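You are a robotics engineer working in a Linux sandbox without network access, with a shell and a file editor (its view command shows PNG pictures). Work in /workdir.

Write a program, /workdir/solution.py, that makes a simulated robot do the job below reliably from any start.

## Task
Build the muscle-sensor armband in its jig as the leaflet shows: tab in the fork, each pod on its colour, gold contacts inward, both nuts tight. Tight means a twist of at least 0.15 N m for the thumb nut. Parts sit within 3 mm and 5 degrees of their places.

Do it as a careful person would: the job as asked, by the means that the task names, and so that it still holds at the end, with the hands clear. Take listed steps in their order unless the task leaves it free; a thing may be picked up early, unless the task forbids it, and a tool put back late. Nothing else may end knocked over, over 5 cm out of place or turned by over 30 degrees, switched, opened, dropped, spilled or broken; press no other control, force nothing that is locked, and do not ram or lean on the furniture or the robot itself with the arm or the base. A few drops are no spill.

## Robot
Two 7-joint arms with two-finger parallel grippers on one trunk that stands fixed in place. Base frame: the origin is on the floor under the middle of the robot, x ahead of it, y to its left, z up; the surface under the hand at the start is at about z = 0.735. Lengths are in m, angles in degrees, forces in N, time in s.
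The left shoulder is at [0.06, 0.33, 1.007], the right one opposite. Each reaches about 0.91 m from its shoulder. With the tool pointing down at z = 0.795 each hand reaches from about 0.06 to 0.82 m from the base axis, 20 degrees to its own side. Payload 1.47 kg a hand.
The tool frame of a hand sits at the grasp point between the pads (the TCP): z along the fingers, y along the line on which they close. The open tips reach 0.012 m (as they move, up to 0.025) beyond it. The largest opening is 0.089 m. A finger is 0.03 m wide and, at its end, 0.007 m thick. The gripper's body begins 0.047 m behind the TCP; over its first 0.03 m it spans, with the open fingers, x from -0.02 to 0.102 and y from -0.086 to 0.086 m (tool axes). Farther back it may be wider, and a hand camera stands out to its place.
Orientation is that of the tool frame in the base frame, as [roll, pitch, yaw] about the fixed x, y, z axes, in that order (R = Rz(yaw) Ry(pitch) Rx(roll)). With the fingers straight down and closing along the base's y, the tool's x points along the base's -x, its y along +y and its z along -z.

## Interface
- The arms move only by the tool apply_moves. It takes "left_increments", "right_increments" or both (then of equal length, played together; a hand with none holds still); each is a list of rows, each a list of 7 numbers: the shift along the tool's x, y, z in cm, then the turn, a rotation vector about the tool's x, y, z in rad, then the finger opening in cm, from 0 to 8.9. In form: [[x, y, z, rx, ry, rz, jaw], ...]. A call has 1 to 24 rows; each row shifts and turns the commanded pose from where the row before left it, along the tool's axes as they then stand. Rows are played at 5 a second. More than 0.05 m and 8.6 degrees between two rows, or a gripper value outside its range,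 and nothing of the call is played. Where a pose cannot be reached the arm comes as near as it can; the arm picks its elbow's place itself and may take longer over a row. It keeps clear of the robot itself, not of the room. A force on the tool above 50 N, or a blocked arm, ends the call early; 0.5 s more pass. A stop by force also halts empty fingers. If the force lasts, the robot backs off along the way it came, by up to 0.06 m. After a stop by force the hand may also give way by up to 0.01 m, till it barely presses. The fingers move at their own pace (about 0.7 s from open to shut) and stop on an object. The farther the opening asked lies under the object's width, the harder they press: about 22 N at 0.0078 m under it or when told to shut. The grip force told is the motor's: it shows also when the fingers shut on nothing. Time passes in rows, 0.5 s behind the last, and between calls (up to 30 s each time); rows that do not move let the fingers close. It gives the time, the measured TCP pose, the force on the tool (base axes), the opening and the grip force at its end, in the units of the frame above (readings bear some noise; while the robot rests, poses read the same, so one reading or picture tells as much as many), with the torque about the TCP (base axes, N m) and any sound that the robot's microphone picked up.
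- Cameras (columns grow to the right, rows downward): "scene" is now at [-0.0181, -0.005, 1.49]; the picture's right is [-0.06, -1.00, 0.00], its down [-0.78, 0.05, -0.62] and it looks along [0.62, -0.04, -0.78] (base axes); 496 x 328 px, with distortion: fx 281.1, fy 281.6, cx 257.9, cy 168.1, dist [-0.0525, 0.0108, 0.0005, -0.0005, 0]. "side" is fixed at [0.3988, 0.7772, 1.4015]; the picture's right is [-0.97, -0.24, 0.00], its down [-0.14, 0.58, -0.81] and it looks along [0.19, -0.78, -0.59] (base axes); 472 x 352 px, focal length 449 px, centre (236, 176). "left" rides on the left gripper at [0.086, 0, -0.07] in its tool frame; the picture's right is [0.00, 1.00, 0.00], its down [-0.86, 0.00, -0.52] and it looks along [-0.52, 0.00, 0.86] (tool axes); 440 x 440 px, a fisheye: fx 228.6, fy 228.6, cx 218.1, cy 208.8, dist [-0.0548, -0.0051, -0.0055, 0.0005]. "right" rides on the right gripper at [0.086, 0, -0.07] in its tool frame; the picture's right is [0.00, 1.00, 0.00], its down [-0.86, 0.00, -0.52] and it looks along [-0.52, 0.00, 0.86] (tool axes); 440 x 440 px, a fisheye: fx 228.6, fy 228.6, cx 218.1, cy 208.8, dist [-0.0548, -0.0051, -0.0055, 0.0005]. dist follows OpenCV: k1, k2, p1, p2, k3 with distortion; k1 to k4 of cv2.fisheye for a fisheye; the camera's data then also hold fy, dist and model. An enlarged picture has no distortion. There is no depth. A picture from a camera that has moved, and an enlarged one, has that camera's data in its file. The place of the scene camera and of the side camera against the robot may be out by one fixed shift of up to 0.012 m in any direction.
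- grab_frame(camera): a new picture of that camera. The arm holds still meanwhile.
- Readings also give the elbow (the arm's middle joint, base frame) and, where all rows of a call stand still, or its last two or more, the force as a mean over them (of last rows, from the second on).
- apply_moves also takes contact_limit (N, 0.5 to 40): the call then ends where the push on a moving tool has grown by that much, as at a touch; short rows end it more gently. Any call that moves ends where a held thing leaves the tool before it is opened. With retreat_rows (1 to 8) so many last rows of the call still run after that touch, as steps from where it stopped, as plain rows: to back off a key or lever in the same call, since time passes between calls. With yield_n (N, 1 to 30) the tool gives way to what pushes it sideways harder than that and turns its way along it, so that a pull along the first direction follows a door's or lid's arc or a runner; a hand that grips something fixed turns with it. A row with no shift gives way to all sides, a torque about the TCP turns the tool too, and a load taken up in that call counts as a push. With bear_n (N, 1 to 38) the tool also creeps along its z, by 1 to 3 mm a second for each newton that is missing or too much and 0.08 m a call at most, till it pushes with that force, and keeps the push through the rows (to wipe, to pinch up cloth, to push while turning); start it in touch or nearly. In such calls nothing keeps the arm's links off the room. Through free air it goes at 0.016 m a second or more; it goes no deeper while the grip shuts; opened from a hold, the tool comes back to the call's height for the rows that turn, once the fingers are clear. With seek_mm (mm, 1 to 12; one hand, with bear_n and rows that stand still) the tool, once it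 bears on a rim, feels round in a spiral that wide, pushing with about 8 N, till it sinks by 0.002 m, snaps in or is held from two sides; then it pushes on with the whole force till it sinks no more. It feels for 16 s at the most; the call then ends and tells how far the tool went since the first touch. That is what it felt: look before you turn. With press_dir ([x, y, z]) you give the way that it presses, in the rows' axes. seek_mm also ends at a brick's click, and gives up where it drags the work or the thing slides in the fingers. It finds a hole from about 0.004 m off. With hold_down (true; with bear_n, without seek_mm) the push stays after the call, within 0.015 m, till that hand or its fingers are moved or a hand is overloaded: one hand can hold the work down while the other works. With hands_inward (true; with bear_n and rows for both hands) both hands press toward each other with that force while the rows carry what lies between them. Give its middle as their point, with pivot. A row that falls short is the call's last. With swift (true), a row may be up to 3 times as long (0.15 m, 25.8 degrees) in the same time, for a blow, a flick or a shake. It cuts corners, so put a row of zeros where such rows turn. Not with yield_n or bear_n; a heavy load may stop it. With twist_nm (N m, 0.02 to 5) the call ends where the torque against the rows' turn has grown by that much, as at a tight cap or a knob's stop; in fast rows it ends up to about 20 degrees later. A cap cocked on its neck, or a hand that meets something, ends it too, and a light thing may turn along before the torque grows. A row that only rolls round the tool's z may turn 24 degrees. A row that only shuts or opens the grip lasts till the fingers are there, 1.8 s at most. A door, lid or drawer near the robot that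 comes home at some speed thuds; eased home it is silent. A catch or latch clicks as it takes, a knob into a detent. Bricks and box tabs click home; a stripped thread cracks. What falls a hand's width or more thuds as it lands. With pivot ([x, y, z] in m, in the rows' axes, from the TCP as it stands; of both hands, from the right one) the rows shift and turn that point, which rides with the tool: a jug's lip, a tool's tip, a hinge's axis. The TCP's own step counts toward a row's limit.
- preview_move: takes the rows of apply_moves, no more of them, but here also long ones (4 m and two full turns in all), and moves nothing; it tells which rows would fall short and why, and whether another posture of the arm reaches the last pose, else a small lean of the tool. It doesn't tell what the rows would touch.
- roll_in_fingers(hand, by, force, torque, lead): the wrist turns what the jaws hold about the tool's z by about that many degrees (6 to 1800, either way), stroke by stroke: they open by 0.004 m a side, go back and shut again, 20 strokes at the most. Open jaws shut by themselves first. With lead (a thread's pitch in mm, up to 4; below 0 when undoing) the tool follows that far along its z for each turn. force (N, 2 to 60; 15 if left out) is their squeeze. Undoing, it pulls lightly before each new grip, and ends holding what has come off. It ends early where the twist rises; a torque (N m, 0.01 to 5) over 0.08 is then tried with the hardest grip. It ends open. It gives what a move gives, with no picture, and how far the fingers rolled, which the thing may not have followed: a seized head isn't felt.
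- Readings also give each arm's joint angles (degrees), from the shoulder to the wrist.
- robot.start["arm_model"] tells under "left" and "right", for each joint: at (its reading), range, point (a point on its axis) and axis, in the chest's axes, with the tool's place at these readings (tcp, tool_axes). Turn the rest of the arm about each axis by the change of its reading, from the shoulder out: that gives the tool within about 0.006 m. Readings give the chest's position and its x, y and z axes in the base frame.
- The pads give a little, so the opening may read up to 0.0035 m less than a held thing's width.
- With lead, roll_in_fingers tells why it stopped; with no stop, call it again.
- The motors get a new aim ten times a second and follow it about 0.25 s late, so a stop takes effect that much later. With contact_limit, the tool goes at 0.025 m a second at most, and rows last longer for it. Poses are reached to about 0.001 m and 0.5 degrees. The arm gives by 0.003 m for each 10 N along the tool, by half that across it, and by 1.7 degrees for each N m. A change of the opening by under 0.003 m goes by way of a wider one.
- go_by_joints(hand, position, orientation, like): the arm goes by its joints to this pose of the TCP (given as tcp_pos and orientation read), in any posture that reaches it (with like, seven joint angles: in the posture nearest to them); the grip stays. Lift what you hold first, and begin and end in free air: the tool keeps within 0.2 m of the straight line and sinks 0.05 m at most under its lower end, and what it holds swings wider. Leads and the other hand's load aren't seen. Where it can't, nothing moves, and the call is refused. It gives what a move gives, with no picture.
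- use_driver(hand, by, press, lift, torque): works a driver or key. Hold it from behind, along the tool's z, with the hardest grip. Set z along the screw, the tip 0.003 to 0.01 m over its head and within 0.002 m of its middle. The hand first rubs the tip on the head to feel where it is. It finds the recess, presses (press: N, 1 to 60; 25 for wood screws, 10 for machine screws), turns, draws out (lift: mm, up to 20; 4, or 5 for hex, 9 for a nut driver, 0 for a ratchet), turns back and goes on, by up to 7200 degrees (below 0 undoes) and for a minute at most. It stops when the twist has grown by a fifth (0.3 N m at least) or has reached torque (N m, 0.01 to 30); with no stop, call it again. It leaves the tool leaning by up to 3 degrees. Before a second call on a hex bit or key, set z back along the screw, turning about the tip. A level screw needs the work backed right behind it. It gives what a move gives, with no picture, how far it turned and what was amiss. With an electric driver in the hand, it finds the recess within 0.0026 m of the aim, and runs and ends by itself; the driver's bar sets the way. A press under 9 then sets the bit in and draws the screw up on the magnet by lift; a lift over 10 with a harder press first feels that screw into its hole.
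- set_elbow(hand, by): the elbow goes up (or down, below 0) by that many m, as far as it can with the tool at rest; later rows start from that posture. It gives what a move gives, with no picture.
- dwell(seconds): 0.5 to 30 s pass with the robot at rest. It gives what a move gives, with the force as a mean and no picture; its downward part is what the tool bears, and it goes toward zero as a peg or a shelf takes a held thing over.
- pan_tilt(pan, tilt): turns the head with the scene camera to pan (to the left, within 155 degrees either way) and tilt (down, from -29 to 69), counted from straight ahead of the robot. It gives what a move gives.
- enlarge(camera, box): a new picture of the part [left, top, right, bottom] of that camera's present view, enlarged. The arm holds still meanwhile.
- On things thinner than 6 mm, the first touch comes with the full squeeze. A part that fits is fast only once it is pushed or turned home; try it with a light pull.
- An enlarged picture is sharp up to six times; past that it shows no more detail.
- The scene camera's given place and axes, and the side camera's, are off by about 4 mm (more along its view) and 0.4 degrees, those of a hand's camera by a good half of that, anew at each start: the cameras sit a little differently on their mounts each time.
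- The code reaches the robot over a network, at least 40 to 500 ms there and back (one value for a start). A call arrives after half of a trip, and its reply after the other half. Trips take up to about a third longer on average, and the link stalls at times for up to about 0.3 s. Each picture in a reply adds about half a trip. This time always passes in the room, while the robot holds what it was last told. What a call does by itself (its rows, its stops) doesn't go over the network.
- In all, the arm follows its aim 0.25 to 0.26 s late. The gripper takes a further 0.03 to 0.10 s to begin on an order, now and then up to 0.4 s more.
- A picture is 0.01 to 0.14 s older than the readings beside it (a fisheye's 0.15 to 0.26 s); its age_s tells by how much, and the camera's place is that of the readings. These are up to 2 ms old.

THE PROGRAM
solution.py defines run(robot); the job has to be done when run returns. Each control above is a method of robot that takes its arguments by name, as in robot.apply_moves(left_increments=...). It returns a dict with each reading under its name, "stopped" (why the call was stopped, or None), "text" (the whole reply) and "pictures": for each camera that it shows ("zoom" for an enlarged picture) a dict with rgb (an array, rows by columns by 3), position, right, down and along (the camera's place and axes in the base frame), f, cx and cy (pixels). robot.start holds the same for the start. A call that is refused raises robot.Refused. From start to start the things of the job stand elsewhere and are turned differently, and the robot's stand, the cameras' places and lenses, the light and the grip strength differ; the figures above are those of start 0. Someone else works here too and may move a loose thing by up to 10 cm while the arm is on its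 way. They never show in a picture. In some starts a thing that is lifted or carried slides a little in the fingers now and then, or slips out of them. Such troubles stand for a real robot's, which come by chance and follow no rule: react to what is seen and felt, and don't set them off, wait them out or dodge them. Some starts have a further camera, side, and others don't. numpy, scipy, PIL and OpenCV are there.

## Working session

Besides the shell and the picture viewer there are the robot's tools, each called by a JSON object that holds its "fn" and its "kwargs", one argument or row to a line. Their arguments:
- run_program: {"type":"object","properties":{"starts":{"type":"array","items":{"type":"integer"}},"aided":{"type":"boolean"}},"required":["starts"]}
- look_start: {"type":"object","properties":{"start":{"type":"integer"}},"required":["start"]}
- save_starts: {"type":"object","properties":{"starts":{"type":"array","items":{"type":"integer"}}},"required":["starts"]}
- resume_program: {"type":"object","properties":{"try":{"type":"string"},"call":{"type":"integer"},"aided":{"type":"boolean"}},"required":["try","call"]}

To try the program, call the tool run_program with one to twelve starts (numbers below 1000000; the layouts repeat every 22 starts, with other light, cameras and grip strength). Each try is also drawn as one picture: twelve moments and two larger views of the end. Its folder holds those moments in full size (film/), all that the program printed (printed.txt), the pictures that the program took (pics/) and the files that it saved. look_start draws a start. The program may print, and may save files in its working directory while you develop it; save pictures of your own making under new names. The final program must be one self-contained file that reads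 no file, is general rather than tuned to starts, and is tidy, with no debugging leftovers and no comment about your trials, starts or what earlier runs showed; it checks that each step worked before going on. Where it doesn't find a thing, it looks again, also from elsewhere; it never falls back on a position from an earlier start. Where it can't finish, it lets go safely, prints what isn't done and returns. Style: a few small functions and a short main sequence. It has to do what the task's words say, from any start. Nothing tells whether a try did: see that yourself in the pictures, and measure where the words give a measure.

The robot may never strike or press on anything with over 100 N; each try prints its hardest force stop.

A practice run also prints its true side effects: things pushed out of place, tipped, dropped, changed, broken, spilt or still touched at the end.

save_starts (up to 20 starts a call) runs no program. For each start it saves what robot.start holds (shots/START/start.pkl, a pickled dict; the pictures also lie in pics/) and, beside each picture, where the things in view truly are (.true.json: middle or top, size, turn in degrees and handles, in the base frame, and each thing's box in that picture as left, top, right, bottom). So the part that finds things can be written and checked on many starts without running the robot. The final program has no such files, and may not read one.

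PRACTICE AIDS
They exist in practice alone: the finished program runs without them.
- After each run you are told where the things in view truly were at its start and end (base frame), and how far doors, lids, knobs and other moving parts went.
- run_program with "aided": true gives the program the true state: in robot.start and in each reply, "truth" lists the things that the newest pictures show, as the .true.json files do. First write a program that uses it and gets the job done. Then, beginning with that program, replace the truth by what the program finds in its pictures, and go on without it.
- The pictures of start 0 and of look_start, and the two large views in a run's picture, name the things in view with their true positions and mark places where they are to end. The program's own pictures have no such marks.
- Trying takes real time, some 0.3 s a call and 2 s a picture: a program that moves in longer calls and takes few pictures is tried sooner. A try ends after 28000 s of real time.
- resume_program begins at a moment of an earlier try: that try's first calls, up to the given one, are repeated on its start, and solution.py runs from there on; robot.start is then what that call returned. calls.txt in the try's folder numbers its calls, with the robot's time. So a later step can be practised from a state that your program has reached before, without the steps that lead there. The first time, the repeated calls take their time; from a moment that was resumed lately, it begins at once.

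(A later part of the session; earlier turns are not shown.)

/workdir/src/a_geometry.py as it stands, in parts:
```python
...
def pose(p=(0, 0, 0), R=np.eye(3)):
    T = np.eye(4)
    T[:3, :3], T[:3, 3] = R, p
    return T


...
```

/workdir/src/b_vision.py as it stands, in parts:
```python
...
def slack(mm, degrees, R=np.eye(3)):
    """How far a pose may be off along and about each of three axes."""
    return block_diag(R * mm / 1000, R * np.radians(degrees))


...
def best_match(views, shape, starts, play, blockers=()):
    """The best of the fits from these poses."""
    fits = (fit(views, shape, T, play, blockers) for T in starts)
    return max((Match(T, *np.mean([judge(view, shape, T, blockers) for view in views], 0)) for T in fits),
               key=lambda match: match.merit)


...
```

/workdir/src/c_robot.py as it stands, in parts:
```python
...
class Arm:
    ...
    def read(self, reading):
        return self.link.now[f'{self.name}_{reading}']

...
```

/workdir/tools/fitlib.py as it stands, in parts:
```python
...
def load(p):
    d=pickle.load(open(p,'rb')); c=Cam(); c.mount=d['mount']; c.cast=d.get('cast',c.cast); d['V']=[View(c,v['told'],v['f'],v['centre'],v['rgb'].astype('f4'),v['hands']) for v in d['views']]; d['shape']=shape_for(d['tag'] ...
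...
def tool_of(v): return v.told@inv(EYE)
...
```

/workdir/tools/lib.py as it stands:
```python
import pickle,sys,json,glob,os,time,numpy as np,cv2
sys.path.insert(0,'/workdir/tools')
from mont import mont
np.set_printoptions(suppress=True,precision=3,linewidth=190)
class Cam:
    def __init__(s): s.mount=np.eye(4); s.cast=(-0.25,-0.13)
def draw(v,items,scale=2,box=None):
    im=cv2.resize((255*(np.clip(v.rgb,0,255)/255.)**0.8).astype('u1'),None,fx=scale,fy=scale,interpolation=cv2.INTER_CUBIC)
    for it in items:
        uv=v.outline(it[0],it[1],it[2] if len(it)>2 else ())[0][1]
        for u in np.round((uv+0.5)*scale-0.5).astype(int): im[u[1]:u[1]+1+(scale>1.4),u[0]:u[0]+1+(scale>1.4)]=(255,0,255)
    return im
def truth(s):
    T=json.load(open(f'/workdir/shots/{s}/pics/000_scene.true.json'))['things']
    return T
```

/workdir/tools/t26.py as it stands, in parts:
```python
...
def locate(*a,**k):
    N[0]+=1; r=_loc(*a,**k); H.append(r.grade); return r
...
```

```bash
cd /workdir && ls runs | tail -20; grep -h -A1 "flipped" runs/01[3-6]*/log.txt | cut -c1-220 | head -60; cat tools/mock.py; cat tools/lg.sh
```

```text
008_start0
009_start1
009_start2
009_start3
009_start4
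010_start1
011_start1
011_start2
011_start3
011_start4
012_start1
012_start4
013_start1
013_start2
013_start3
013_start4
014_start4
015_start4
016_start1
016_start3
 680.1    flipped yellow 0.55 40 -> 0.63 49
 680.1   measure yellow pod o035 g0.55 m40 g0.63 m49 (708.6 123.9 874.5|yaw 108.1 tilt 3.5) in tool d[ -3.5  -2.2 -52.6] r[  -0.4 -176.4    0.7] truth-mid [-0.9 -5.3  2.5] tilt 2 yaw 108.0
--
1128.2    flipped orange 0.64 92 -> 0.66 100
1128.2   measure orange pod o052 g0.64 m92 g0.66 m100 (496.6 218.7 879.7|yaw -44.6 tilt 2.8) in tool d[-40.7  -1.8 -37.8] r[ 123.8   -0.4 -130.1] truth-mid [-2.6  0.1 -2.7] tilt 0 yaw -45.0
--
1138.2    flipped orange 0.81 146 -> 0.89 156
1138.2   measure orange pod o053 g0.81 m146 g0.89 m156 (474.7 237.7 850.9|yaw 45.0 tilt 87.5) in tool d[40.4  0.6 37. ] r[-123.6    1.4  130.6] truth-mid [ 0.2  1.4 -0. ] tilt 88 yaw -135.0
--
1150.5    flipped orange 0.72 129 -> 0.81 142
1150.5   measure orange pod o054 g0.72 m129 g0.81 m142 (496.5 218.1 875.3|yaw -90.0 tilt 2.8) in tool d[-38.4  -0.5 -33.7] r[-123.3    1.4  131.1] truth-mid [-1.2  1.1 -2.4] tilt 1 yaw -90.0
--
1162.8    flipped orange 0.81 141 -> 0.89 152
1162.8   measure orange pod o055 g0.81 m141 g0.89 m152 (474.0 237.7 850.4|yaw 45.0 tilt 85.1) in tool d[40.5  0.4 37. ] r[-125.4    1.7  128.9] truth-mid [ 0.   2.3 -0.8] tilt 87 yaw -135.0
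--
1405.5    flipped orange 0.62 47 -> 0.74 54
1405.5   measure orange pod o064 g0.62 m47 g0.74 m54 (705.4 86.8 875.3|yaw 72.0 tilt 1.3) in tool d[ -0.6  -1.9 -53.5] r[  -0.2 -179.8    1.7] truth-mid [1.  2.2 0.7] tilt 1 yaw 72.0
--
1763.2    flipped orange 0.06 -67 -> 0.06 -62
1763.2   inspect orange pod False o081 g0.06 m-67 g0.06 m-62 g0.07 m-41 g0.18 m16 g0.39 m36 (973.4 581.4 56.0|yaw 162.2 tilt 88.8) d[ 595.5  -47.  -688. ] r[-41.6 -79.1  45.3] truth-mid [-199.1 -483.4  705.4] tilt 0 yaw 
--
1870.8    flipped orange 0.02 -43 -> 0.02 -38
1870.8   inspect orange pod False o083 g0.02 m-43 g0.02 m-38 g0.02 m-38 g0.04 m2 g0.16 m26 (1056.8 112.0 54.0|yaw 161.9 tilt 67.9) d[ 554.9  -19.2 -690. ] r[   3.6  -75.3 -116. ] truth-mid [-301.9   -3.1  718.2] tilt 0 y
--
1977.3    flipped orange 0.02 -42 -> 0.04 -36
1977.3   inspect orange pod False o085 g0.02 m-42 g0.04 m-36 g0.09 m-21 g0.00 m0 g0.00 m0 (701.3 137.7 726.1|yaw -115.8 tilt 58.6) d[ 86.   31.4 -25.9] r[-39.9  36.  149.4] truth-mid [ 6.2  0.3 58.9] tilt 0 yaw 145.0 rea
--
2028.2    flipped orange 0.17 -34 -> 0.28 -23
2028.2   inspect orange pod False o086 g0.07 m-53 g0.17 m-34 g0.28 m-23 g0.22 m9 g0.34 m39 (1375.7 674.2 -23.8|yaw -120.6 tilt 72.0) d[ 583.   298.3 -758.8] r[-55.3 -97.4 -42.5] truth-mid [-589.3 -571.6  794.1] tilt 0 ya
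--
2153.3    flipped orange 0.04 -65 -> 0.05 -56
2153.3   inspect orange pod False o088 g0.04 m-65 g0.05 m-56 g0.13 m-40 g0.22 m33 g0.25 m47 (813.9 539.4 216.1|yaw 127.3 tilt 38.7) d[ 355.3  192.1 -527.9] r[ 53.7 -34.5 -10.6] truth-mid [-334.8 -239.2  524.8] tilt 0 yaw
--
2207.8    flipped orange 0.08 -47 -> 0.09 -42
2207.8   inspect orange pod False o089 g0.01 m-71 g0.08 m-47 g0.09 m-42 g0.16 m-1 g0.27 m16 (900.5 623.6 129.6|yaw 3.0 tilt 86.2) d[ 446.4  256.4 -614.4] r[-10.8 -41.1  48.3] truth-mid [-129.5 -471.8  634.2] tilt 0 yaw 7
--
2287.7    flipped orange 0.06 -65 -> 0.06 -59
2287.7    flipped orange 0.27 44 -> 0.28 46
2287.7   inspect orange pod False o091 g0.06 m-65 g0.06 m-59 g0.09 m-53 g0.26 m39 g0.27 m44 g0.28 m46 (804.3 625.4 255.3|yaw -129.9 tilt 37.0) d[ 434.4  -36.4 -492.7] r[  71.6   26.7 -105.7] truth-mid [-292.1 -325.4  528
--
2398.1    flipped orange 0.00 -42 -> 0.00 -39
2398.1    flipped orange 0.19 -2 -> 0.20 2
2398.1   inspect orange pod False o093 g0.00 m-42 g0.00 m-39 g0.00 m-41 g0.19 m-2 g0.20 m2 g0.32 m31 (869.8 114.0 289.3|yaw -150.3 tilt 39.9) d[ 367.1  -18.  -454.7] r[-61.6 -47.4 -30.7] truth-mid [-78.5  11.9 493.4] til
--
2508.1    flipped orange 0.09 -26 -> 0.09 -22
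2508.1    flipped orange 0.06 6 -> 0.15 8
2508.1   inspect orange pod False o095 g0.01 m-54 g0.09 m-26 g0.09 m-22 g0.06 m6 g0.15 m8 g0.15 m7 (649.3 141.4 724.7|yaw 33.1 tilt 50.2) d[ 30.9  35.3 -27.3] r[-60.2 -33.7 -30.9] truth-mid [15.1  4.5 29. ] tilt 0 yaw 14
--
2638.2    flipped orange 0.03 -62 -> 0.04 -59
2638.2    flipped orange 0.05 -15 -> 0.09 -13
2638.2    flipped orange 0.12 -0 -> 0.12 9
2638.2   inspect orange pod False o097 g0.03 m-62 g0.04 m-59 g0.05 m-15 g0.09 m-13 g0.12 m-0 g0.12 m9 g0.20 m22 (992.2 624.6 143.4|yaw -52.8 tilt 72.6) d[ 480.6  247.5 -591.6] r[ -32.8 -113.6  -67.1] truth-mid [-208.  -5
--
2767.3    flipped orange 0.06 -61 -> 0.06 -57
2767.3    flipped orange 0.26 35 -> 0.28 38
2767.3   inspect orange pod False o100 g0.06 m-61 g0.06 m-57 g0.10 m-50 g0.29 m27 g0.26 m35 g0.28 m38 (803.8 620.8 264.7|yaw -138.2 tilt 39.0) d[ 431.8  -42.9 -483.3] r[  72.9   20.5 -112.7] truth-mid [-291.  -323.1  518
--
2877.1    flipped orange 0.25 6 -> 0.25 8
2877.1   inspect orange pod False o102 g0.02 m-56 g0.03 m-50 g0.25 m6 g0.25 m8 g0.24 m54 (914.5 106.6 189.4|yaw -131.1 tilt 42.9) d[ 412.6  -25.1 -554.6] r[-41.4 -43.9 -27.8] truth-mid [-122.3   15.9  592.3] tilt 0 yaw 7
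--
# planner-only simulation: true poses, perfect motion
exec(open('tools/lib.py').read())
for f in sorted(glob.glob('src/*.py')): exec(open(f).read())
PREP=pickle.load(open('v/prep.pkl','rb'))
names='red orange yellow green blue purple white black'.split()
class Robot:
    Refused=ValueError
    def __init__(s,start): s.start=start; s.r=dict(start,stopped=None); s.hold=None; s.t=0
    def set(s,h,T,jaw=None):
        s.r[h+'_tcp_pos']=T[:3,3]; s.r[h+'_orientation']=Rotation.from_matrix(T[:3,:3]).as_euler('xyz',degrees=True)
        arm=s.cell.arms[h=='right']; q=arm.posture(T)
        if q is not None: s.r[h+'_joint angles']=np.degrees(q)
        if jaw is not None:
            old=s.r[h+'_finger_gap']; s.r[h+'_finger_gap']=jaw+0.009 if jaw<0.018 and s.cell.arms[h=='right'].jaw<0.018 else jaw
            s.r[h+'_grasp_force']=20*(s.r[h+'_finger_gap']>jaw+0.001)
        return dict(s.r)
    def apply_moves(s,**k):
        for h in('left','right'):
            if h+'_increments' in k:
                arm=s.cell.arms[h=='right']; T=arm.pose
                for r in k[h+'_increments']:
                    T=T@pose(np.array(r[:3])/100,turn(r[3:6])); s.t+=0.2
                    c=clearance(hand_boxes(max(r[6]/100,0.017))[2:],T,s.cell.leaflet.cloud)
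                    if c<0.003 or arm.spare(T)<-0.003: print('    !! leaflet %.1f spare %.1f'%(c*1000,arm.spare(T)*1000),T[:3,3])
                s.t+=0.7
                return s.set(h,T,r[6]/100)
    def go_by_joints(s,hand,position,orientation,like): s.t+=3; return s.set(hand,pose(position,Rotation.from_euler('xyz',orientation,degrees=True).as_matrix()))
    def roll_in_fingers(s,**k): return dict(s.r,stopped='twist')
Cell.survey=lambda s:[s.park(a) for a in s.arms]
Cell.inspect=lambda s,a,p:True
def measure(cell,arm,part,grip): part.pose=arm.pose@inv(grip.pose); return grip
_plan=plan
def plan(cell,part,goals):
    t=time.time(); r=_plan(cell,part,goals); cell.last=r,time.time()-t; return r
_tr=transfer
def transfer(cell,part,goals):
    p=part.middle; _tr(cell,part,goals); (arm,g,T),t=cell.last
    print('  %-11s %s -> %s %-5s w%.0f gtilt %.0f tilt %.0f c%.1f  %.1fs'%(part.name,p[:2],'SEAT' if part.done else part.middle[:2],arm.name,g.width*1000,angle(g.pose[:3,2],-Z),angle(T[:3,2],-Z),g.cost,t))
def setup(s):
    robot=Robot(pickle.load(open(f'shots/{s}/start.pkl','rb'))); cell=Cell(robot); robot.cell=cell; P=PREP[s]; J=P['J']; L=P['L']
    d=pickle.load(open(f'runs/006_start{s}/tiles.pkl','rb')); v=stitch(cell.head,d['tiles']); cell.head.mount=P['mount']; cell.overview=v
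    if s==1:
        J2=pose([0.704,0.1,TABLE],J[:3,:3]); L=J2@inv(J)@L; cell.head.mount=inv(v.told)@J2@inv(J)@v.pose; J=J2
    cell.jig.pose=J; cell.head.look=lambda *a:v; cell.head_pose=v.told; cell.find_obstacles(); cell.leaflet.pose=L@pose(-0.004*Y); print('wall',cell.wall[0,1],'clutter',len(cell.clutter))
    if 0: pass
    T=truth(s); by={p.name:p for p in cell.parts}
    for c,t in zip(names,[t for t in T if t['name']=='sensor pod']):
        p=by[c+' pod']
        if t['tilt']<5: p.pose=pose([*t['centre'][:2],t['foot_top_z'][0]],about(Z,t['yaw']+180))@pose([0,0.001,0])
        else: p.pose=locate([v],p.shape,resting(p.shape,np.array(t['centre']),t['foot_top_z'][0],POD_RESTS[1:],range(0,360,15)),0.01,ON_FLOOR).pose
    for n,t in zip(('first nut','second nut'),[t for t in T if t['name']=='thumb nut']): by[n].pose=pose([*t['centre'][:2],t['foot_top_z'][0]])
    for t in T:
        if 'ring' in t['name']:
            p=by[t['name']]; p.pose=locate([v],p.shape,resting(p.shape,np.array(t['centre']),TABLE,UPRIGHT,p.yaws),0.02,ON_FLOOR)[0]
    for p in cell.parts: p.grade=1
    for a in cell.arms: a.jump(a.home)
    return robot,cell
if __name__=='__main__':
  for s in map(int,sys.argv[1:]):
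    robot,cell=setup(s); print('start',s,cell.jig.pose[:3,3],[len(list(cell.poses_to_look_from(a,cell.jig.middle,0.27))) for a in cell.arms])
    try:
        for p in cell.parts: assemble(cell,p)
    except Trouble as e: print('FAIL',e)
    print('time',robot.t); sys.stdout.flush()
#!/bin/bash
# lg.sh run_folder [from_time to_time]: log without plain moves
awk -v a=${2:-0} -v b=${3:-99999} '($1+0>=a && $1+0<=b)' runs/$1/log.txt | grep -v "^ *[0-9.]*      move .*[0-9] $" | grep -v "      jump\| state \|call .* apply_moves {'contact_limit'" | cut -c1-${W:-210}
```

```bash
cd /workdir && cat tools/fitlib.py tools/t24.py tools/t26.py; grep -h " measure " runs/016*/log.txt | cut -c1-230
```

```text
exec(open('tools/lib.py').read())
for f in sorted(glob.glob('src/*.py')): exec(open(f).read())
np.set_printoptions(precision=2)
SH={}
def shape_for(tag):
    name=tag.split('_',1)[1]
    if name not in SH: SH[name]={'pod ring':pod_ring_shape,'top ring':top_ring_shape}.get(name,nut_shape if 'nut' in name else lambda:pod_shape(name.split()[0]))()
    return SH[name]
def load(p):
    d=pickle.load(open(p,'rb')); c=Cam(); c.mount=d['mount']; c.cast=d.get('cast',c.cast); d['V']=[View(c,v['told'],v['f'],v['centre'],v['rgb'].astype('f4'),v['hands']) for v in d['views']]; d['shape']=shape_for(d['tag']); return d
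EYE=pose([0.086,0,-0.07],np.array([[0,1,0],[-0.8562,0,-0.5166],[-0.5166,0,0.8562]]).T)
def tool_of(v): return v.told@inv(EYE)
def dd(A,B): return np.r_[(A-B)[:3,3]*1000,np.degrees(rotvec(A[:3,:3]@B[:3,:3].T))]
exec(open('tools/fitlib.py').read())
ims=[]
for p in sys.argv[2:]:
    d=load(p); sh=d['shape']; t=time.time()
    if not d['tag'].startswith('inspect'): continue
    m=recognise(d['V'],sh,d['guesses'][:1],d['guesses'],d['blockers'])
    e=dd(m.pose,d['T']); e[:3]=1000*(carry(m.pose,sh.middle)-carry(d['T'],sh.middle))
    print(p[9:],d['tag'],'g %.2f m %.0f'%(m.grade,m.merit),'share',np.array([v.outline(sh,m.pose,d['blockers'])[2] for v in d['V']]),'tbl',d['V'][0].table[3],'tilt %.0f'%angle(m.pose[:3,2],Z),e.round(1),'%.0fs'%(time.time()-t),'<<<' if np.abs(e).max()>3 else '',flush=True)
    if sys.argv[1]=='1': ims+=[draw(v,[(sh,m.pose,d['blockers'])],1) for v in d['V']]
if ims: mont(ims,'v/a.jpg',6,0.7,False)
# first survey on saved tiles: time, grades, errors
exec(open('tools/lib.py').read())
for f in sorted(glob.glob('src/*.py')): exec(open(f).read())
PREP=pickle.load(open('v/prep.pkl','rb'))
names='red orange yellow green blue purple white black'.split()
class Robot:
    Refused=ValueError
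    def __init__(s,start): s.start=start
def setup(s):
    cell=Cell(Robot(pickle.load(open(f'shots/{s}/start.pkl','rb')))); P=PREP[s]; J=P['J']; L=P['L']
    d=pickle.load(open(f'runs/006_start{s}/tiles.pkl','rb')); v=stitch(cell.head,d['tiles']); cell.head.mount=P['mount']; cell.overview=v
    if s==1:
        J2=pose([0.704,0.1,TABLE],J[:3,:3]); L=J2@inv(J)@L; cell.head.mount=inv(v.told)@J2@inv(J)@v.pose; J=J2
    cell.jig.pose=J; cell.leaflet.pose=L@pose(-0.004*Y); cell.look_over_table=lambda:v
    return cell
_loc=locate; N=[0]; H=[]
def locate(*a,**k):
    N[0]+=1; r=_loc(*a,**k); H.append(r.grade); return r
_search=Cell.search
def search(self,view,part):
    t=time.time(); N[0]=0; H.clear(); _search(self,view,part); part.stat='%2d %4.1fs %s'%(N[0],time.time()-t,' '.join('%.2f'%g for g in H[:14]))
Cell.search=search
if __name__=='__main__':
  for s in map(int,sys.argv[1:]):
    cell=setup(s); t0=time.time(); cell.survey(); T=truth(s); by={p.name:p for p in cell.parts}
    tr={c+' pod':[t] for c,t in zip(names,[t for t in T if t['name']=='sensor pod'])}
    for n in('first nut','second nut'): tr[n]=[t for t in T if t['name']=='thumb nut']
    for n in('pod ring','top ring'): tr[n]=[t for t in T if t['name']==n]
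    print('start',s,'%.0fs'%(time.time()-t0))
    for p in cell.parts:
        e=min(np.linalg.norm(p.middle-t['centre']) for t in tr[p.name])*1000 if p.pose is not None else -1
        print('  %-11s g%.2f err %5.1f %s %s'%(p.name,p.grade,e,'BAD' if e>12 or e<0 else '   ',p.stat),flush=True)
 168.4   measure yellow pod o013 g0.88 m105 (490.3 130.1 821.1|yaw -179.7 tilt 1.6) in tool d[ 0.5 -0.7  1.5] r[ 0.1  1.5 -0.6] truth-mid [-0.5 -0.1  0.9] tilt 1 yaw 0.0
 250.6   measure purple pod o017 g0.62 m89 (474.0 -53.0 819.9|yaw 45.5 tilt 2.3) in tool d[-0.9 -1.   2.2] r[ 0.2  2.4 -0.3] truth-mid [ 0.7 -1.8  1.2] tilt 0 yaw -134.0
 328.0   measure pod ring o021 g0.62 m485 (706.3 99.8 820.9|yaw -90.0 tilt 0.6) in tool d[ 1.2 -0.7  1.2] r[-0.1 -0.3  0.1] truth-mid [-9.6  0.2 -0.6] tilt 0 yaw -90.0
 406.8   measure green pod o025 g0.63 m60 (499.4 209.3 825.3|yaw 135.0 tilt 0.6) in tool d[-0.2 -0.4  1.8] r[-0.3  0.4 -0.1] truth-mid [-0.4  0.4  0.7] tilt 0 yaw -45.0
 486.1   measure green pod o029 g0.80 m82 (738.1 143.3 820.6|yaw -36.2 tilt 1.4) in tool d[ 0.5 -0.8  1.4] r[-0.5  1.8 -0. ] truth-mid [-0.7 -1.9  1.4] tilt 0 yaw 144.0
 576.1   measure yellow pod o033 g0.84 m85 (755.1 117.2 822.2|yaw -72.2 tilt 2.8) in tool d[0.1 0.7 0.4] r[-0.5  1.3 -0.1] truth-mid [-0.8  0.1  0.8] tilt 3 yaw 108.0
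 669.5   measure orange pod o037 g0.83 m84 (756.3 84.3 820.7|yaw -108.3 tilt 4.3) in tool d[0.5 0.1 2.5] r[ 0.4  1.2 -0. ] truth-mid [-1.3  0.6  0.3] tilt 4 yaw 72.0
 759.9   measure red pod o041 g0.88 m88 (488.9 129.6 821.9|yaw 44.7 tilt 0.3) in tool d[-0.7 -0.2  0.4] r[0.1 0.2 0.1] truth-mid [1.  0.5 0.1] tilt 1 yaw -135.0
 850.6   measure red pod o045 g0.84 m99 (736.3 59.2 822.7|yaw -143.7 tilt 3.8) in tool d[ 2.  -0.1  0.1] r[-0.2  1.3 -0.5] truth-mid [-0.5  0.6  1.3] tilt 3 yaw 36.0
 933.0   measure black pod o049 g0.78 m83 (675.3 58.2 821.5|yaw 144.6 tilt 2.4) in tool d[ 0.5 -0.8  1.3] r[-0.4  2.6 -0.4] truth-mid [ 0.5 -0.   1.5] tilt 0 yaw -36.0
1015.7   measure white pod o053 g0.53 m50 (655.5 85.9 821.8|yaw 108.4 tilt 2.0) in tool d[-0.8 -1.2  0.7] r[ 0.5  2.3 -0.6] truth-mid [-0.1 -0.7  1.3] tilt 1 yaw -72.0
1026.9   measure white pod o054 g0.56 m61 (654.9 84.1 822.8|yaw 107.6 tilt 0.6) in tool d[ 0.2 -0.1 -0.2] r[ 0.  -0.2  0. ] truth-mid [0.  0.1 1.2] tilt 3 yaw -73.0
1102.5   measure purple pod o058 g0.87 m104 (655.1 117.1 821.7|yaw 71.2 tilt 1.6) in tool d[-0.2 -0.3  0.8] r[0.3 1.3 0.3] truth-mid [ 0.9 -0.4  1.3] tilt 1 yaw -109.0
1177.2   measure blue pod o062 g0.82 m92 (674.0 143.4 820.0|yaw 35.3 tilt 2.1) in tool d[-0.7  0.2  2.4] r[-0.4  2.1  0.3] truth-mid [ 0.9 -1.   1. ] tilt 0 yaw -145.0
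1248.6   measure top ring o066 g0.85 m331 (706.8 101.2 855.6|yaw -90.7 tilt 2.4) in tool d[ 1.  -0.3  0.5] r[-2.5  0.1 -0.5] truth-mid [ 0.4 -0.3 -1.6] tilt 3 yaw -91.0
1342.3   measure top ring o070 g0.77 m337 (706.9 101.1 821.6|yaw -88.8 tilt 2.5) in tool d[ 0.7 -1.1  1.1] r[ 1.8 -1.5 -1.3] truth-mid [-1.   0.1  0.4] tilt 3 yaw -89.0
1440.8   measure first nut o076 g0.79 m62 (706.2 153.9 823.6|yaw 179.7 tilt 1.1) in tool d[-0.2 -0.2 -1.1] r[ 0.3 -0.9  0.1] truth-mid [-1.3 -0.9 -0.5] tilt 1 yaw -162.0
1668.0   measure second nut o080 g0.51 m23 (706.3 48.0 823.2|yaw -30.3 tilt 1.1) in tool d[ 0.6 -0.5 -0.5] r[-0.1 -1.  -0. ] truth-mid [-0.4  0.1 -0.2] tilt 0 yaw 60.0
 266.4   measure yellow pod o015 g0.55 m34 (492.8 127.1 830.1|yaw -180.0 tilt 4.7) in tool d[ 3.  -0.6 -7.7] r[-0.7 -4.5 -0.2] truth-mid [-3.9 -0.4 -7. ] tilt 1 yaw 0.0
 280.8   measure yellow pod o016 g0.68 m49 (486.8 127.3 816.4|yaw -179.8 tilt 2.9) in tool d[-3.8 -0.6  6.6] r[-0.5  2.9 -0.3] truth-mid [ 1.5 -0.4 -0.3] tilt 4 yaw 0.0
 362.8   measure pod ring o020 g0.78 m603 (659.2 106.9 821.4|yaw -90.9 tilt 0.4) in tool d[-2.8 -2.2  0.3] r[-0.1 -0.4  1. ] truth-mid [-9.3 -2.7 -0.2] tilt 0 yaw -91.0
 443.2   measure green pod o024 g0.35 m-1 (686.3 147.4 820.2|yaw -36.6 tilt 2.3) in tool d[-2.1  0.4  2.5] r[-0.   2.5  0.5] truth-mid [ 3.6 -3.1  2.8] tilt 1 yaw 144.0
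 487.1   measure green pod o025 g0.60 m50 (695.0 142.4 829.5|yaw -36.1 tilt 0.7) in tool d[ 7.5 -1.1 -6.7] r[ 0.2  1.  -0.3] truth-mid [-2.7 -1.4 -4.5] tilt 3 yaw 144.0
 500.5   measure green pod o026 g0.84 m84 (683.5 149.9 818.2|yaw -36.0 tilt 1.8) in tool d[-4.7 -0.4  4.9] r[-0.7 -1.6  0. ] truth-mid [ 0.7 -4.5 -0.2] tilt 4 yaw 144.0
 580.7   measure yellow pod o030 g0.87 m89 (707.4 119.0 823.5|yaw -72.4 tilt 1.6) in tool d[-0.7 -0.3 -1.1] r[-1.3  0.3 -0.1] truth-mid [-0.8  2.5  0.5] tilt 2 yaw 107.0
 591.8   measure yellow pod o031 g0.86 m88 (708.4 119.1 820.8|yaw -72.0 tilt 0.5) in tool d[0.2 0.  0.2] r[ 0.2  0.4 -0. ] truth-mid [-0.5  2.1  0.2] tilt 1 yaw 108.0
 603.3   measure yellow pod o032 g0.87 m87 (707.7 118.6 821.0|yaw -72.0 tilt 0.6) in tool d[-0.1 -0.4  0.7] r[ 0.3  0.1 -0. ] truth-mid [-0.9  2.6  1. ] tilt 1 yaw 108.0
 680.1   measure yellow pod o035 g0.55 m40 g0.63 m49 (708.6 123.9 874.5|yaw 108.1 tilt 3.5) in tool d[ -3.5  -2.2 -52.6] r[  -0.4 -176.4    0.7] truth-mid [-0.9 -5.3  2.5] tilt 2 yaw 108.0
 760.0   measure yellow pod o038 g0.83 m86 (706.8 119.6 821.0|yaw -72.6 tilt 1.0) in tool d[ 0.1 -0.6  1. ] r[-0.4  0.8  0.4] truth-mid [-0.7  2.8  0. ] tilt 0 yaw 107.0
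 799.7   measure yellow pod o039 g0.83 m85 (707.8 119.3 821.4|yaw -72.0 tilt 0.8) in tool d[-0.3 -0.2  0.7] r[ 0.2  0.3 -0. ] truth-mid [-1.   2.9  0.6] tilt 1 yaw 108.0
 811.3   measure yellow pod o040 g0.82 m85 (707.1 120.7 821.4|yaw -72.0 tilt 0.1) in tool d[ 0.3 -0.1 -0.1] r[ 0.1  0.  -0. ] truth-mid [-0.2  2.4  0.6] tilt 1 yaw 108.0
 893.6   measure yellow pod o043 g0.49 m33 (708.6 119.8 819.8|yaw -72.4 tilt 2.3) in tool d[-0.5 -1.1  2.1] r[-0.4  2.3 -0. ] truth-mid [-0.3 -3.8  1.2] tilt 0 yaw 108.0
 988.9   measure orange pod o047 g0.51 m20 (705.6 86.4 818.1|yaw -108.1 tilt 4.3) in tool d[-1.1 -0.7  7.8] r[ 0.6  4.2 -0.2] truth-mid [-0.3  1.5  4.9] tilt 1 yaw 72.0
1045.0   measure orange pod o048 g0.55 m29 (707.0 85.4 824.1|yaw -108.6 tilt 2.4) in tool d[-0.6  1.   1.7] r[ 0.4 -0.5  0.2] truth-mid [-1.1  2.3  4.9] tilt 4 yaw 71.0
1056.7   measure orange pod o049 g0.87 m75 (706.7 84.3 829.7|yaw -108.5 tilt 3.0) in tool d[ 1.   2.3 -3.3] r[-0.9 -4.3  0. ] truth-mid [-3.3  1.4  0.4] tilt 4 yaw 72.0
1128.2   measure orange pod o052 g0.64 m92 g0.66 m100 (496.6 218.7 879.7|yaw -44.6 tilt 2.8) in tool d[-40.7  -1.8 -37.8] r[ 123.8   -0.4 -130.1] truth-mid [-2.6  0.1 -2.7] tilt 0 yaw -45.0
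1138.2   measure orange pod o053 g0.81 m146 g0.89 m156 (474.7 237.7 850.9|yaw 45.0 tilt 87.5) in tool d[40.4  0.6 37. ] r[-123.6    1.4  130.6] truth-mid [ 0.2  1.4 -0. ] tilt 88 yaw -135.0
1150.5   measure orange pod o054 g0.72 m129 g0.81 m142 (496.5 218.1 875.3|yaw -90.0 tilt 2.8) in tool d[-38.4  -0.5 -33.7] r[-123.3    1.4  131.1] truth-mid [-1.2  1.1 -2.4] tilt 1 yaw -90.0
1162.8   measure orange pod o055 g0.81 m141 g0.89 m152 (474.0 237.7 850.4|yaw 45.0 tilt 85.1) in tool d[40.5  0.4 37. ] r[-125.4    1.7  128.9] truth-mid [ 0.   2.3 -0.8] tilt 87 yaw -135.0
1175.6   measure orange pod o056 g0.88 m154 (494.5 217.5 825.6|yaw 90.0 tilt 0.9) in tool d[-0.8 -0.1  0.4] r[-0.   1.  -0.1] truth-mid [-0.9  1.5 -1.6] tilt 2 yaw -90.0
1248.8   measure orange pod o059 g0.83 m83 (706.4 89.9 822.2|yaw -108.3 tilt 1.5) in tool d[ 2.5 -2.   0.3] r[1.3 0.6 0. ] truth-mid [1.1 1.5 0.8] tilt 1 yaw 72.0
1259.4   measure orange pod o060 g0.84 m86 (706.8 86.1 822.2|yaw -108.4 tilt 0.4) in tool d[-0.2  0.3  0. ] r[-0.  -0.   0.1] truth-mid [1.1 2.  0.8] tilt 1 yaw 72.0
1300.9   measure orange pod o061 g0.83 m84 (707.8 87.4 822.2|yaw -108.4 tilt 0.2) in tool d[ 0.2 -0.  -0. ] r[-0.5  0.1  0.1] truth-mid [1.3 1.7 0.8] tilt 1 yaw 72.0
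1405.5   measure orange pod o064 g0.62 m47 g0.74 m54 (705.4 86.8 875.3|yaw 72.0 tilt 1.3) in tool d[ -0.6  -1.9 -53.5] r[  -0.2 -179.8    1.7] truth-mid [1.  2.2 0.7] tilt 1 yaw 72.0
1479.1   measure orange pod o067 g0.89 m85 (706.6 86.5 819.5|yaw -108.3 tilt 1.4) in tool d[-0.5 -1.1  2.3] r[-0.8  1.1 -0.1] truth-mid [0.9 1.9 0.5] tilt 1 yaw 72.0
1491.0   measure orange pod o068 g0.87 m87 (708.4 86.3 820.1|yaw -108.4 tilt 0.7) in tool d[-0.5 -0.   1.8] r[0.4 0.1 0.1] truth-mid [1.4 1.9 0.9] tilt 1 yaw 72.0
1502.7   measure orange pod o069 g0.87 m84 (705.8 87.2 820.5|yaw -108.5 tilt 0.0) in tool d[ 0.  -0.6  0.1] r[ 0.1 -0.1  0. ] truth-mid [1.2 1.8 0.5] tilt 1 yaw 72.0
1580.7   measure orange pod o072 g0.88 m85 (706.5 86.8 823.0|yaw -108.1 tilt 1.7) in tool d[-0.7 -1.2 -0.9] r[-0.7  1.4 -0.1] truth-mid [1.1 1.8 1. ] tilt 1 yaw 72.0
1592.2   measure orange pod o073 g0.87 m87 (708.5 86.2 818.4|yaw -108.3 tilt 0.8) in tool d[ 0.1 -0.4  3.5] r[0.6 0.2 0.1] truth-mid [1.2 2.  0.6] tilt 2 yaw 72.0
1603.3   measure orange pod o074 g0.86 m85 (707.8 86.6 821.9|yaw -108.4 tilt 0.5) in tool d[ 0.4 -0.5  0.8] r[ 0.2 -0.   0.1] truth-mid [1.1 1.6 1.1] tilt 1 yaw 72.0
1684.5   measure orange pod o077 g0.90 m87 (706.6 86.3 822.2|yaw -108.3 tilt 1.5) in tool d[-0.6 -0.7 -0. ] r[-0.7  1.3 -0. ] truth-mid [0.9 2.2 0.8] tilt 1 yaw 72.0
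1696.0   measure orange pod o078 g0.88 m84 (708.6 88.1 822.3|yaw -108.3 tilt 0.6) in tool d[ 0.  -0.6  0.3] r[0.1 0.3 0.1] truth-mid [1.3 2.2 0.7] tilt 1 yaw 72.0
1707.5   measure orange pod o079 g0.88 m86 (710.3 87.4 825.1|yaw -108.3 tilt 0.2) in tool d[ 0.8 -0.3 -0.5] r[ 0.3 -0.   0.1] truth-mid [1.6 1.7 0.9] tilt 2 yaw 72.0
```

```bash
cd /workdir && cat > tools/t27.py <<'EOF'
# in-hand fits: merit of pose against its flip, with wider y play
exec(open('tools/fitlib.py').read())
for p in sys.argv[1:]:
    d=load(p); sh=d['shape']
    if 'pod' not in d['tag'] or 'ring' in d['tag']: continue
    tool=tool_of(d['V'][0]); play=slack([4,1.5,4],[0.5,3,0.5],tool[:3,:3])
    m=locate(d['V'],sh,d['guesses'],0.008,play,d['blockers'],also=d['also'])
    a=best_match(d['V'],sh,[m.pose],play,d['blockers']); b=best_match(d['V'],sh,[m.pose@sh.flips[0]],play,d['blockers'])
    print(p[5:],'g %.2f m %.0f | refit %.2f %.0f | flip %.2f %.0f  d %.0f'%(m.grade,m.merit,a.grade,a.merit,b.grade,b.merit,b.merit-max(a.merit,m.merit)),'y %.1f'%(1000*tool[:3,1]@(m.pose-d['also'][0])[:3,3]),flush=True)
EOF
OMP_NUM_THREADS=1 python3 tools/t27.py runs/016_start1/o*held*.pkl runs/016_start3/o*held*.pkl runs/013_start[24]/o*held*.pkl 2>&1 | tail -90
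```

```text
Traceback (most recent call last):
  File "/workdir/tools/t27.py", line 4, in <module>
    d=load(p); sh=d['shape']
  File "<string>", line 10, in load
FileNotFoundError: [Errno 2] No such file or directory: 'runs/016_start1/o*held*.pkl'
```

```bash
cd /workdir && ls runs/016_start1 | head -30; ls runs/016_start1/*.pkl | wc -l; ls runs/016_start3/*.pkl | head; ls runs/01[345]*/*held*.pkl | wc -l; df -h /workdir | tail -1
```

```text
cal_left.pkl
cal_right.pkl
calls.txt
film
film.png
log.txt
o001_cal.jpg
o002_cal.jpg
o003_cal.jpg
o004_cal.jpg
o005_cal.jpg
o006_cal.jpg
o007_cal.jpg
o008_cal.jpg
o009_cal.jpg
o010_cal.jpg
o011_survey.jpg
o012.pkl
o012_inspect_yellowpod.jpg
o013.pkl
o013_held_yellowpod.jpg
o014.pkl
o014_inspect_yellowpod.jpg
o015_survey.jpg
o016.pkl
o016_inspect_purplepod.jpg
o017.pkl
o017_held_purplepod.jpg
o018.pkl
o018_inspect_purplepod.jpg
73
runs/016_start3/cal_left.pkl
runs/016_start3/cal_right.pkl
runs/016_start3/o012.pkl
runs/016_start3/o014.pkl
runs/016_start3/o015.pkl
runs/016_start3/o016.pkl
runs/016_start3/o017.pkl
runs/016_start3/o019.pkl
runs/016_start3/o020.pkl
runs/016_start3/o021.pkl
0
/dev/vda        252G  2.9G   79G   4% /ls: cannot access 'runs/01[345]*/*held*.pkl': No such file or directory
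```

```bash
cd /workdir && F=$(ls runs/016_start[13]/o*held*.jpg runs/013_start[24]/o*held*.jpg | sed 's/_held.*/.pkl/'); OMP_NUM_THREADS=1 python3 tools/t27.py $F 2>&1 | tail -100
```

```text
Traceback (most recent call last):
  File "/workdir/tools/t27.py", line 7, in <module>
    m=locate(d['V'],sh,d['guesses'],0.008,play,d['blockers'],also=d['also'])
                                                                  ~^^^^^^^^
KeyError: 'also'
```

```bash
cd /workdir && sed -i "s/^    tool=tool_of/    d.setdefault('also',d['guesses'][12:13]); tool=tool_of/" tools/t27.py; F=$(ls runs/016_start[13]/o*held*.jpg runs/013_start[24]/o*held*.jpg | sed 's/_held.*/.pkl/'); OMP_NUM_THREADS=1 python3 tools/t27.py $F 2>&1 | tail -100
```

```text
Traceback (most recent call last):
  File "/workdir/tools/t27.py", line 9, in <module>
    print(p[5:],'g %.2f m %.0f | refit %.2f %.0f | flip %.2f %.0f  d %.0f'%(m.grade,m.merit,a.grade,a.merit,b.grade,b.merit,b.merit-max(a.merit,m.merit)),'y %.1f'%(1000*tool[:3,1]@(m.pose-d['also'][0])[:3,3]),flush=True)
                                                                                                                                                                                            ~~~~~~~~~^^^
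IndexError: list index out of range
```

```bash
cd /workdir && python3 - <<'EOF'
import pickle
for p in ('runs/016_start1/o013.pkl','runs/013_start2/'+sorted(f for f in __import__('os').listdir('runs/013_start2') if 'held' in f)[0][:4]+'.pkl'):
    d=pickle.load(open(p,'rb')); print(p,d.keys(),len(d['guesses']),d['tag'])
EOF
diff <(sed -n '/DEV HOOK/,$p' solution.py) dev/hook.py | head -20
```

```text
runs/016_start1/o013.pkl dict_keys(['views', 'mount', 'cast', 'T', 'blockers', 'guesses', 'also', 'tag', 'colour']) 26 held_yellow pod
runs/013_start2/o013.pkl dict_keys(['views', 'mount', 'T', 'blockers', 'guesses', 'tag', 'colour']) 1 held_green pod
0a1,2
> 
> 
```

```bash
cd /workdir && F=$(ls runs/016_start[13]/o*held*.jpg | sed 's/_held.*/.pkl/'); OMP_NUM_THREADS=1 python3 tools/t27.py $F 2>&1 | tail -100
```

```text
016_start1/o013.pkl g 0.88 m 104 | refit 0.88 104 | flip 0.80 71  d -33 y -0.7
016_start1/o017.pkl g 0.62 m 89 | refit 0.62 88 | flip 0.57 54  d -34 y -1.4
016_start1/o025.pkl g 0.63 m 60 | refit 0.63 60 | flip 0.84 47  d -13 y -0.4
016_start1/o029.pkl g 0.80 m 83 | refit 0.80 82 | flip 0.78 62  d -22 y -0.5
016_start1/o033.pkl g 0.85 m 86 | refit 0.84 85 | flip 0.73 55  d -31 y 1.0
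016_start1/o037.pkl g 0.83 m 84 | refit 0.83 84 | flip 0.72 56  d -29 y 0.1
016_start1/o041.pkl g 0.85 m 96 | refit 0.88 89 | flip 0.81 70  d -25 y 0.4
016_start1/o045.pkl g 0.83 m 98 | refit 0.84 99 | flip 0.77 67  d -32 y -0.1
016_start1/o049.pkl g 0.78 m 84 | refit 0.78 84 | flip 0.79 65  d -20 y -0.8
016_start1/o053.pkl g 0.50 m 43 | refit 0.54 55 | flip 0.52 34  d -21 y -1.1
016_start1/o054.pkl g 0.56 m 60 | refit 0.56 60 | flip 0.54 34  d -25 y 0.1
016_start1/o058.pkl g 0.87 m 102 | refit 0.87 104 | flip 0.80 68  d -36 y 0.4
016_start1/o062.pkl g 0.82 m 92 | refit 0.82 92 | flip 0.76 62  d -30 y 0.3
016_start3/o015.pkl g 0.74 m 61 | refit 0.71 58 | flip 0.77 55  d -6 y -2.6
016_start3/o016.pkl g 0.71 m 58 | refit 0.73 63 | flip 0.74 50  d -12 y -2.3
016_start3/o024.pkl g 0.82 m 81 | refit 0.82 81 | flip 0.75 59  d -22 y -4.2
016_start3/o025.pkl g 0.83 m 83 | refit 0.84 84 | flip 0.79 62  d -21 y -1.9
016_start3/o026.pkl g 0.83 m 82 | refit 0.83 82 | flip 0.77 61  d -21 y -0.7
016_start3/o030.pkl g 0.88 m 89 | refit 0.87 88 | flip 0.70 56  d -34 y -0.4
016_start3/o031.pkl g 0.87 m 88 | refit 0.87 87 | flip 0.71 57  d -31 y 0.3
016_start3/o032.pkl g 0.87 m 86 | refit 0.86 84 | flip 0.74 56  d -30 y -0.5
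016_start3/o035.pkl g 0.79 m 77 | refit 0.80 78 | flip 0.75 59  d -19 y -3.3
016_start3/o038.pkl g 0.83 m 86 | refit 0.82 85 | flip 0.75 61  d -26 y -0.7
016_start3/o039.pkl g 0.83 m 85 | refit 0.83 85 | flip 0.76 60  d -25 y -0.1
016_start3/o040.pkl g 0.82 m 85 | refit 0.83 84 | flip 0.76 60  d -25 y -0.0
016_start3/o043.pkl g 0.83 m 81 | refit 0.83 81 | flip 0.76 61  d -21 y -2.4
016_start3/o047.pkl g 0.91 m 81 | refit 0.91 82 | flip 0.83 51  d -31 y 2.8
016_start3/o048.pkl g 0.90 m 80 | refit 0.90 80 | flip 0.81 49  d -31 y 3.0
016_start3/o049.pkl g 0.87 m 76 | refit 0.88 76 | flip 0.80 48  d -28 y 2.3
016_start3/o052.pkl g 0.66 m 96 | refit 0.68 98 | flip 0.66 100  d 3 y -0.9
016_start3/o053.pkl g 0.81 m 146 | refit 0.81 146 | flip 0.89 156  d 11 y 0.1
016_start3/o054.pkl g 0.71 m 127 | refit 0.88 153 | flip 0.81 142  d -11 y -0.6
016_start3/o055.pkl g 0.81 m 142 | refit 0.81 141 | flip 0.89 152  d 11 y 0.3
016_start3/o056.pkl g 0.89 m 155 | refit 0.88 152 | flip 0.80 137  d -18 y -0.2
016_start3/o059.pkl g 0.84 m 84 | refit 0.82 83 | flip 0.72 53  d -31 y -2.0
016_start3/o060.pkl g 0.83 m 85 | refit 0.84 86 | flip 0.71 56  d -30 y 0.5
016_start3/o061.pkl g 0.83 m 84 | refit 0.83 84 | flip 0.74 58  d -26 y -0.2
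016_start3/o064.pkl g 0.91 m 87 | refit 0.90 86 | flip 0.73 54  d -33 y -1.1
016_start3/o067.pkl g 0.89 m 86 | refit 0.89 84 | flip 0.75 54  d -32 y -1.0
016_start3/o068.pkl g 0.88 m 87 | refit 0.88 87 | flip 0.76 58  d -30 y 0.1
016_start3/o069.pkl g 0.87 m 84 | refit 0.87 85 | flip 0.78 58  d -27 y -0.5
016_start3/o072.pkl g 0.88 m 85 | refit 0.89 85 | flip 0.76 55  d -30 y -0.8
016_start3/o073.pkl g 0.87 m 87 | refit 0.87 87 | flip 0.76 57  d -30 y -0.0
016_start3/o074.pkl g 0.86 m 85 | refit 0.86 86 | flip 0.78 57  d -28 y -0.4
016_start3/o077.pkl g 0.90 m 87 | refit 0.90 87 | flip 0.75 53  d -34 y -0.7
016_start3/o078.pkl g 0.89 m 85 | refit 0.88 85 | flip 0.74 50  d -35 y -0.5
016_start3/o079.pkl g 0.88 m 86 | refit 0.88 86 | flip 0.75 54  d -32 y 0.0
```

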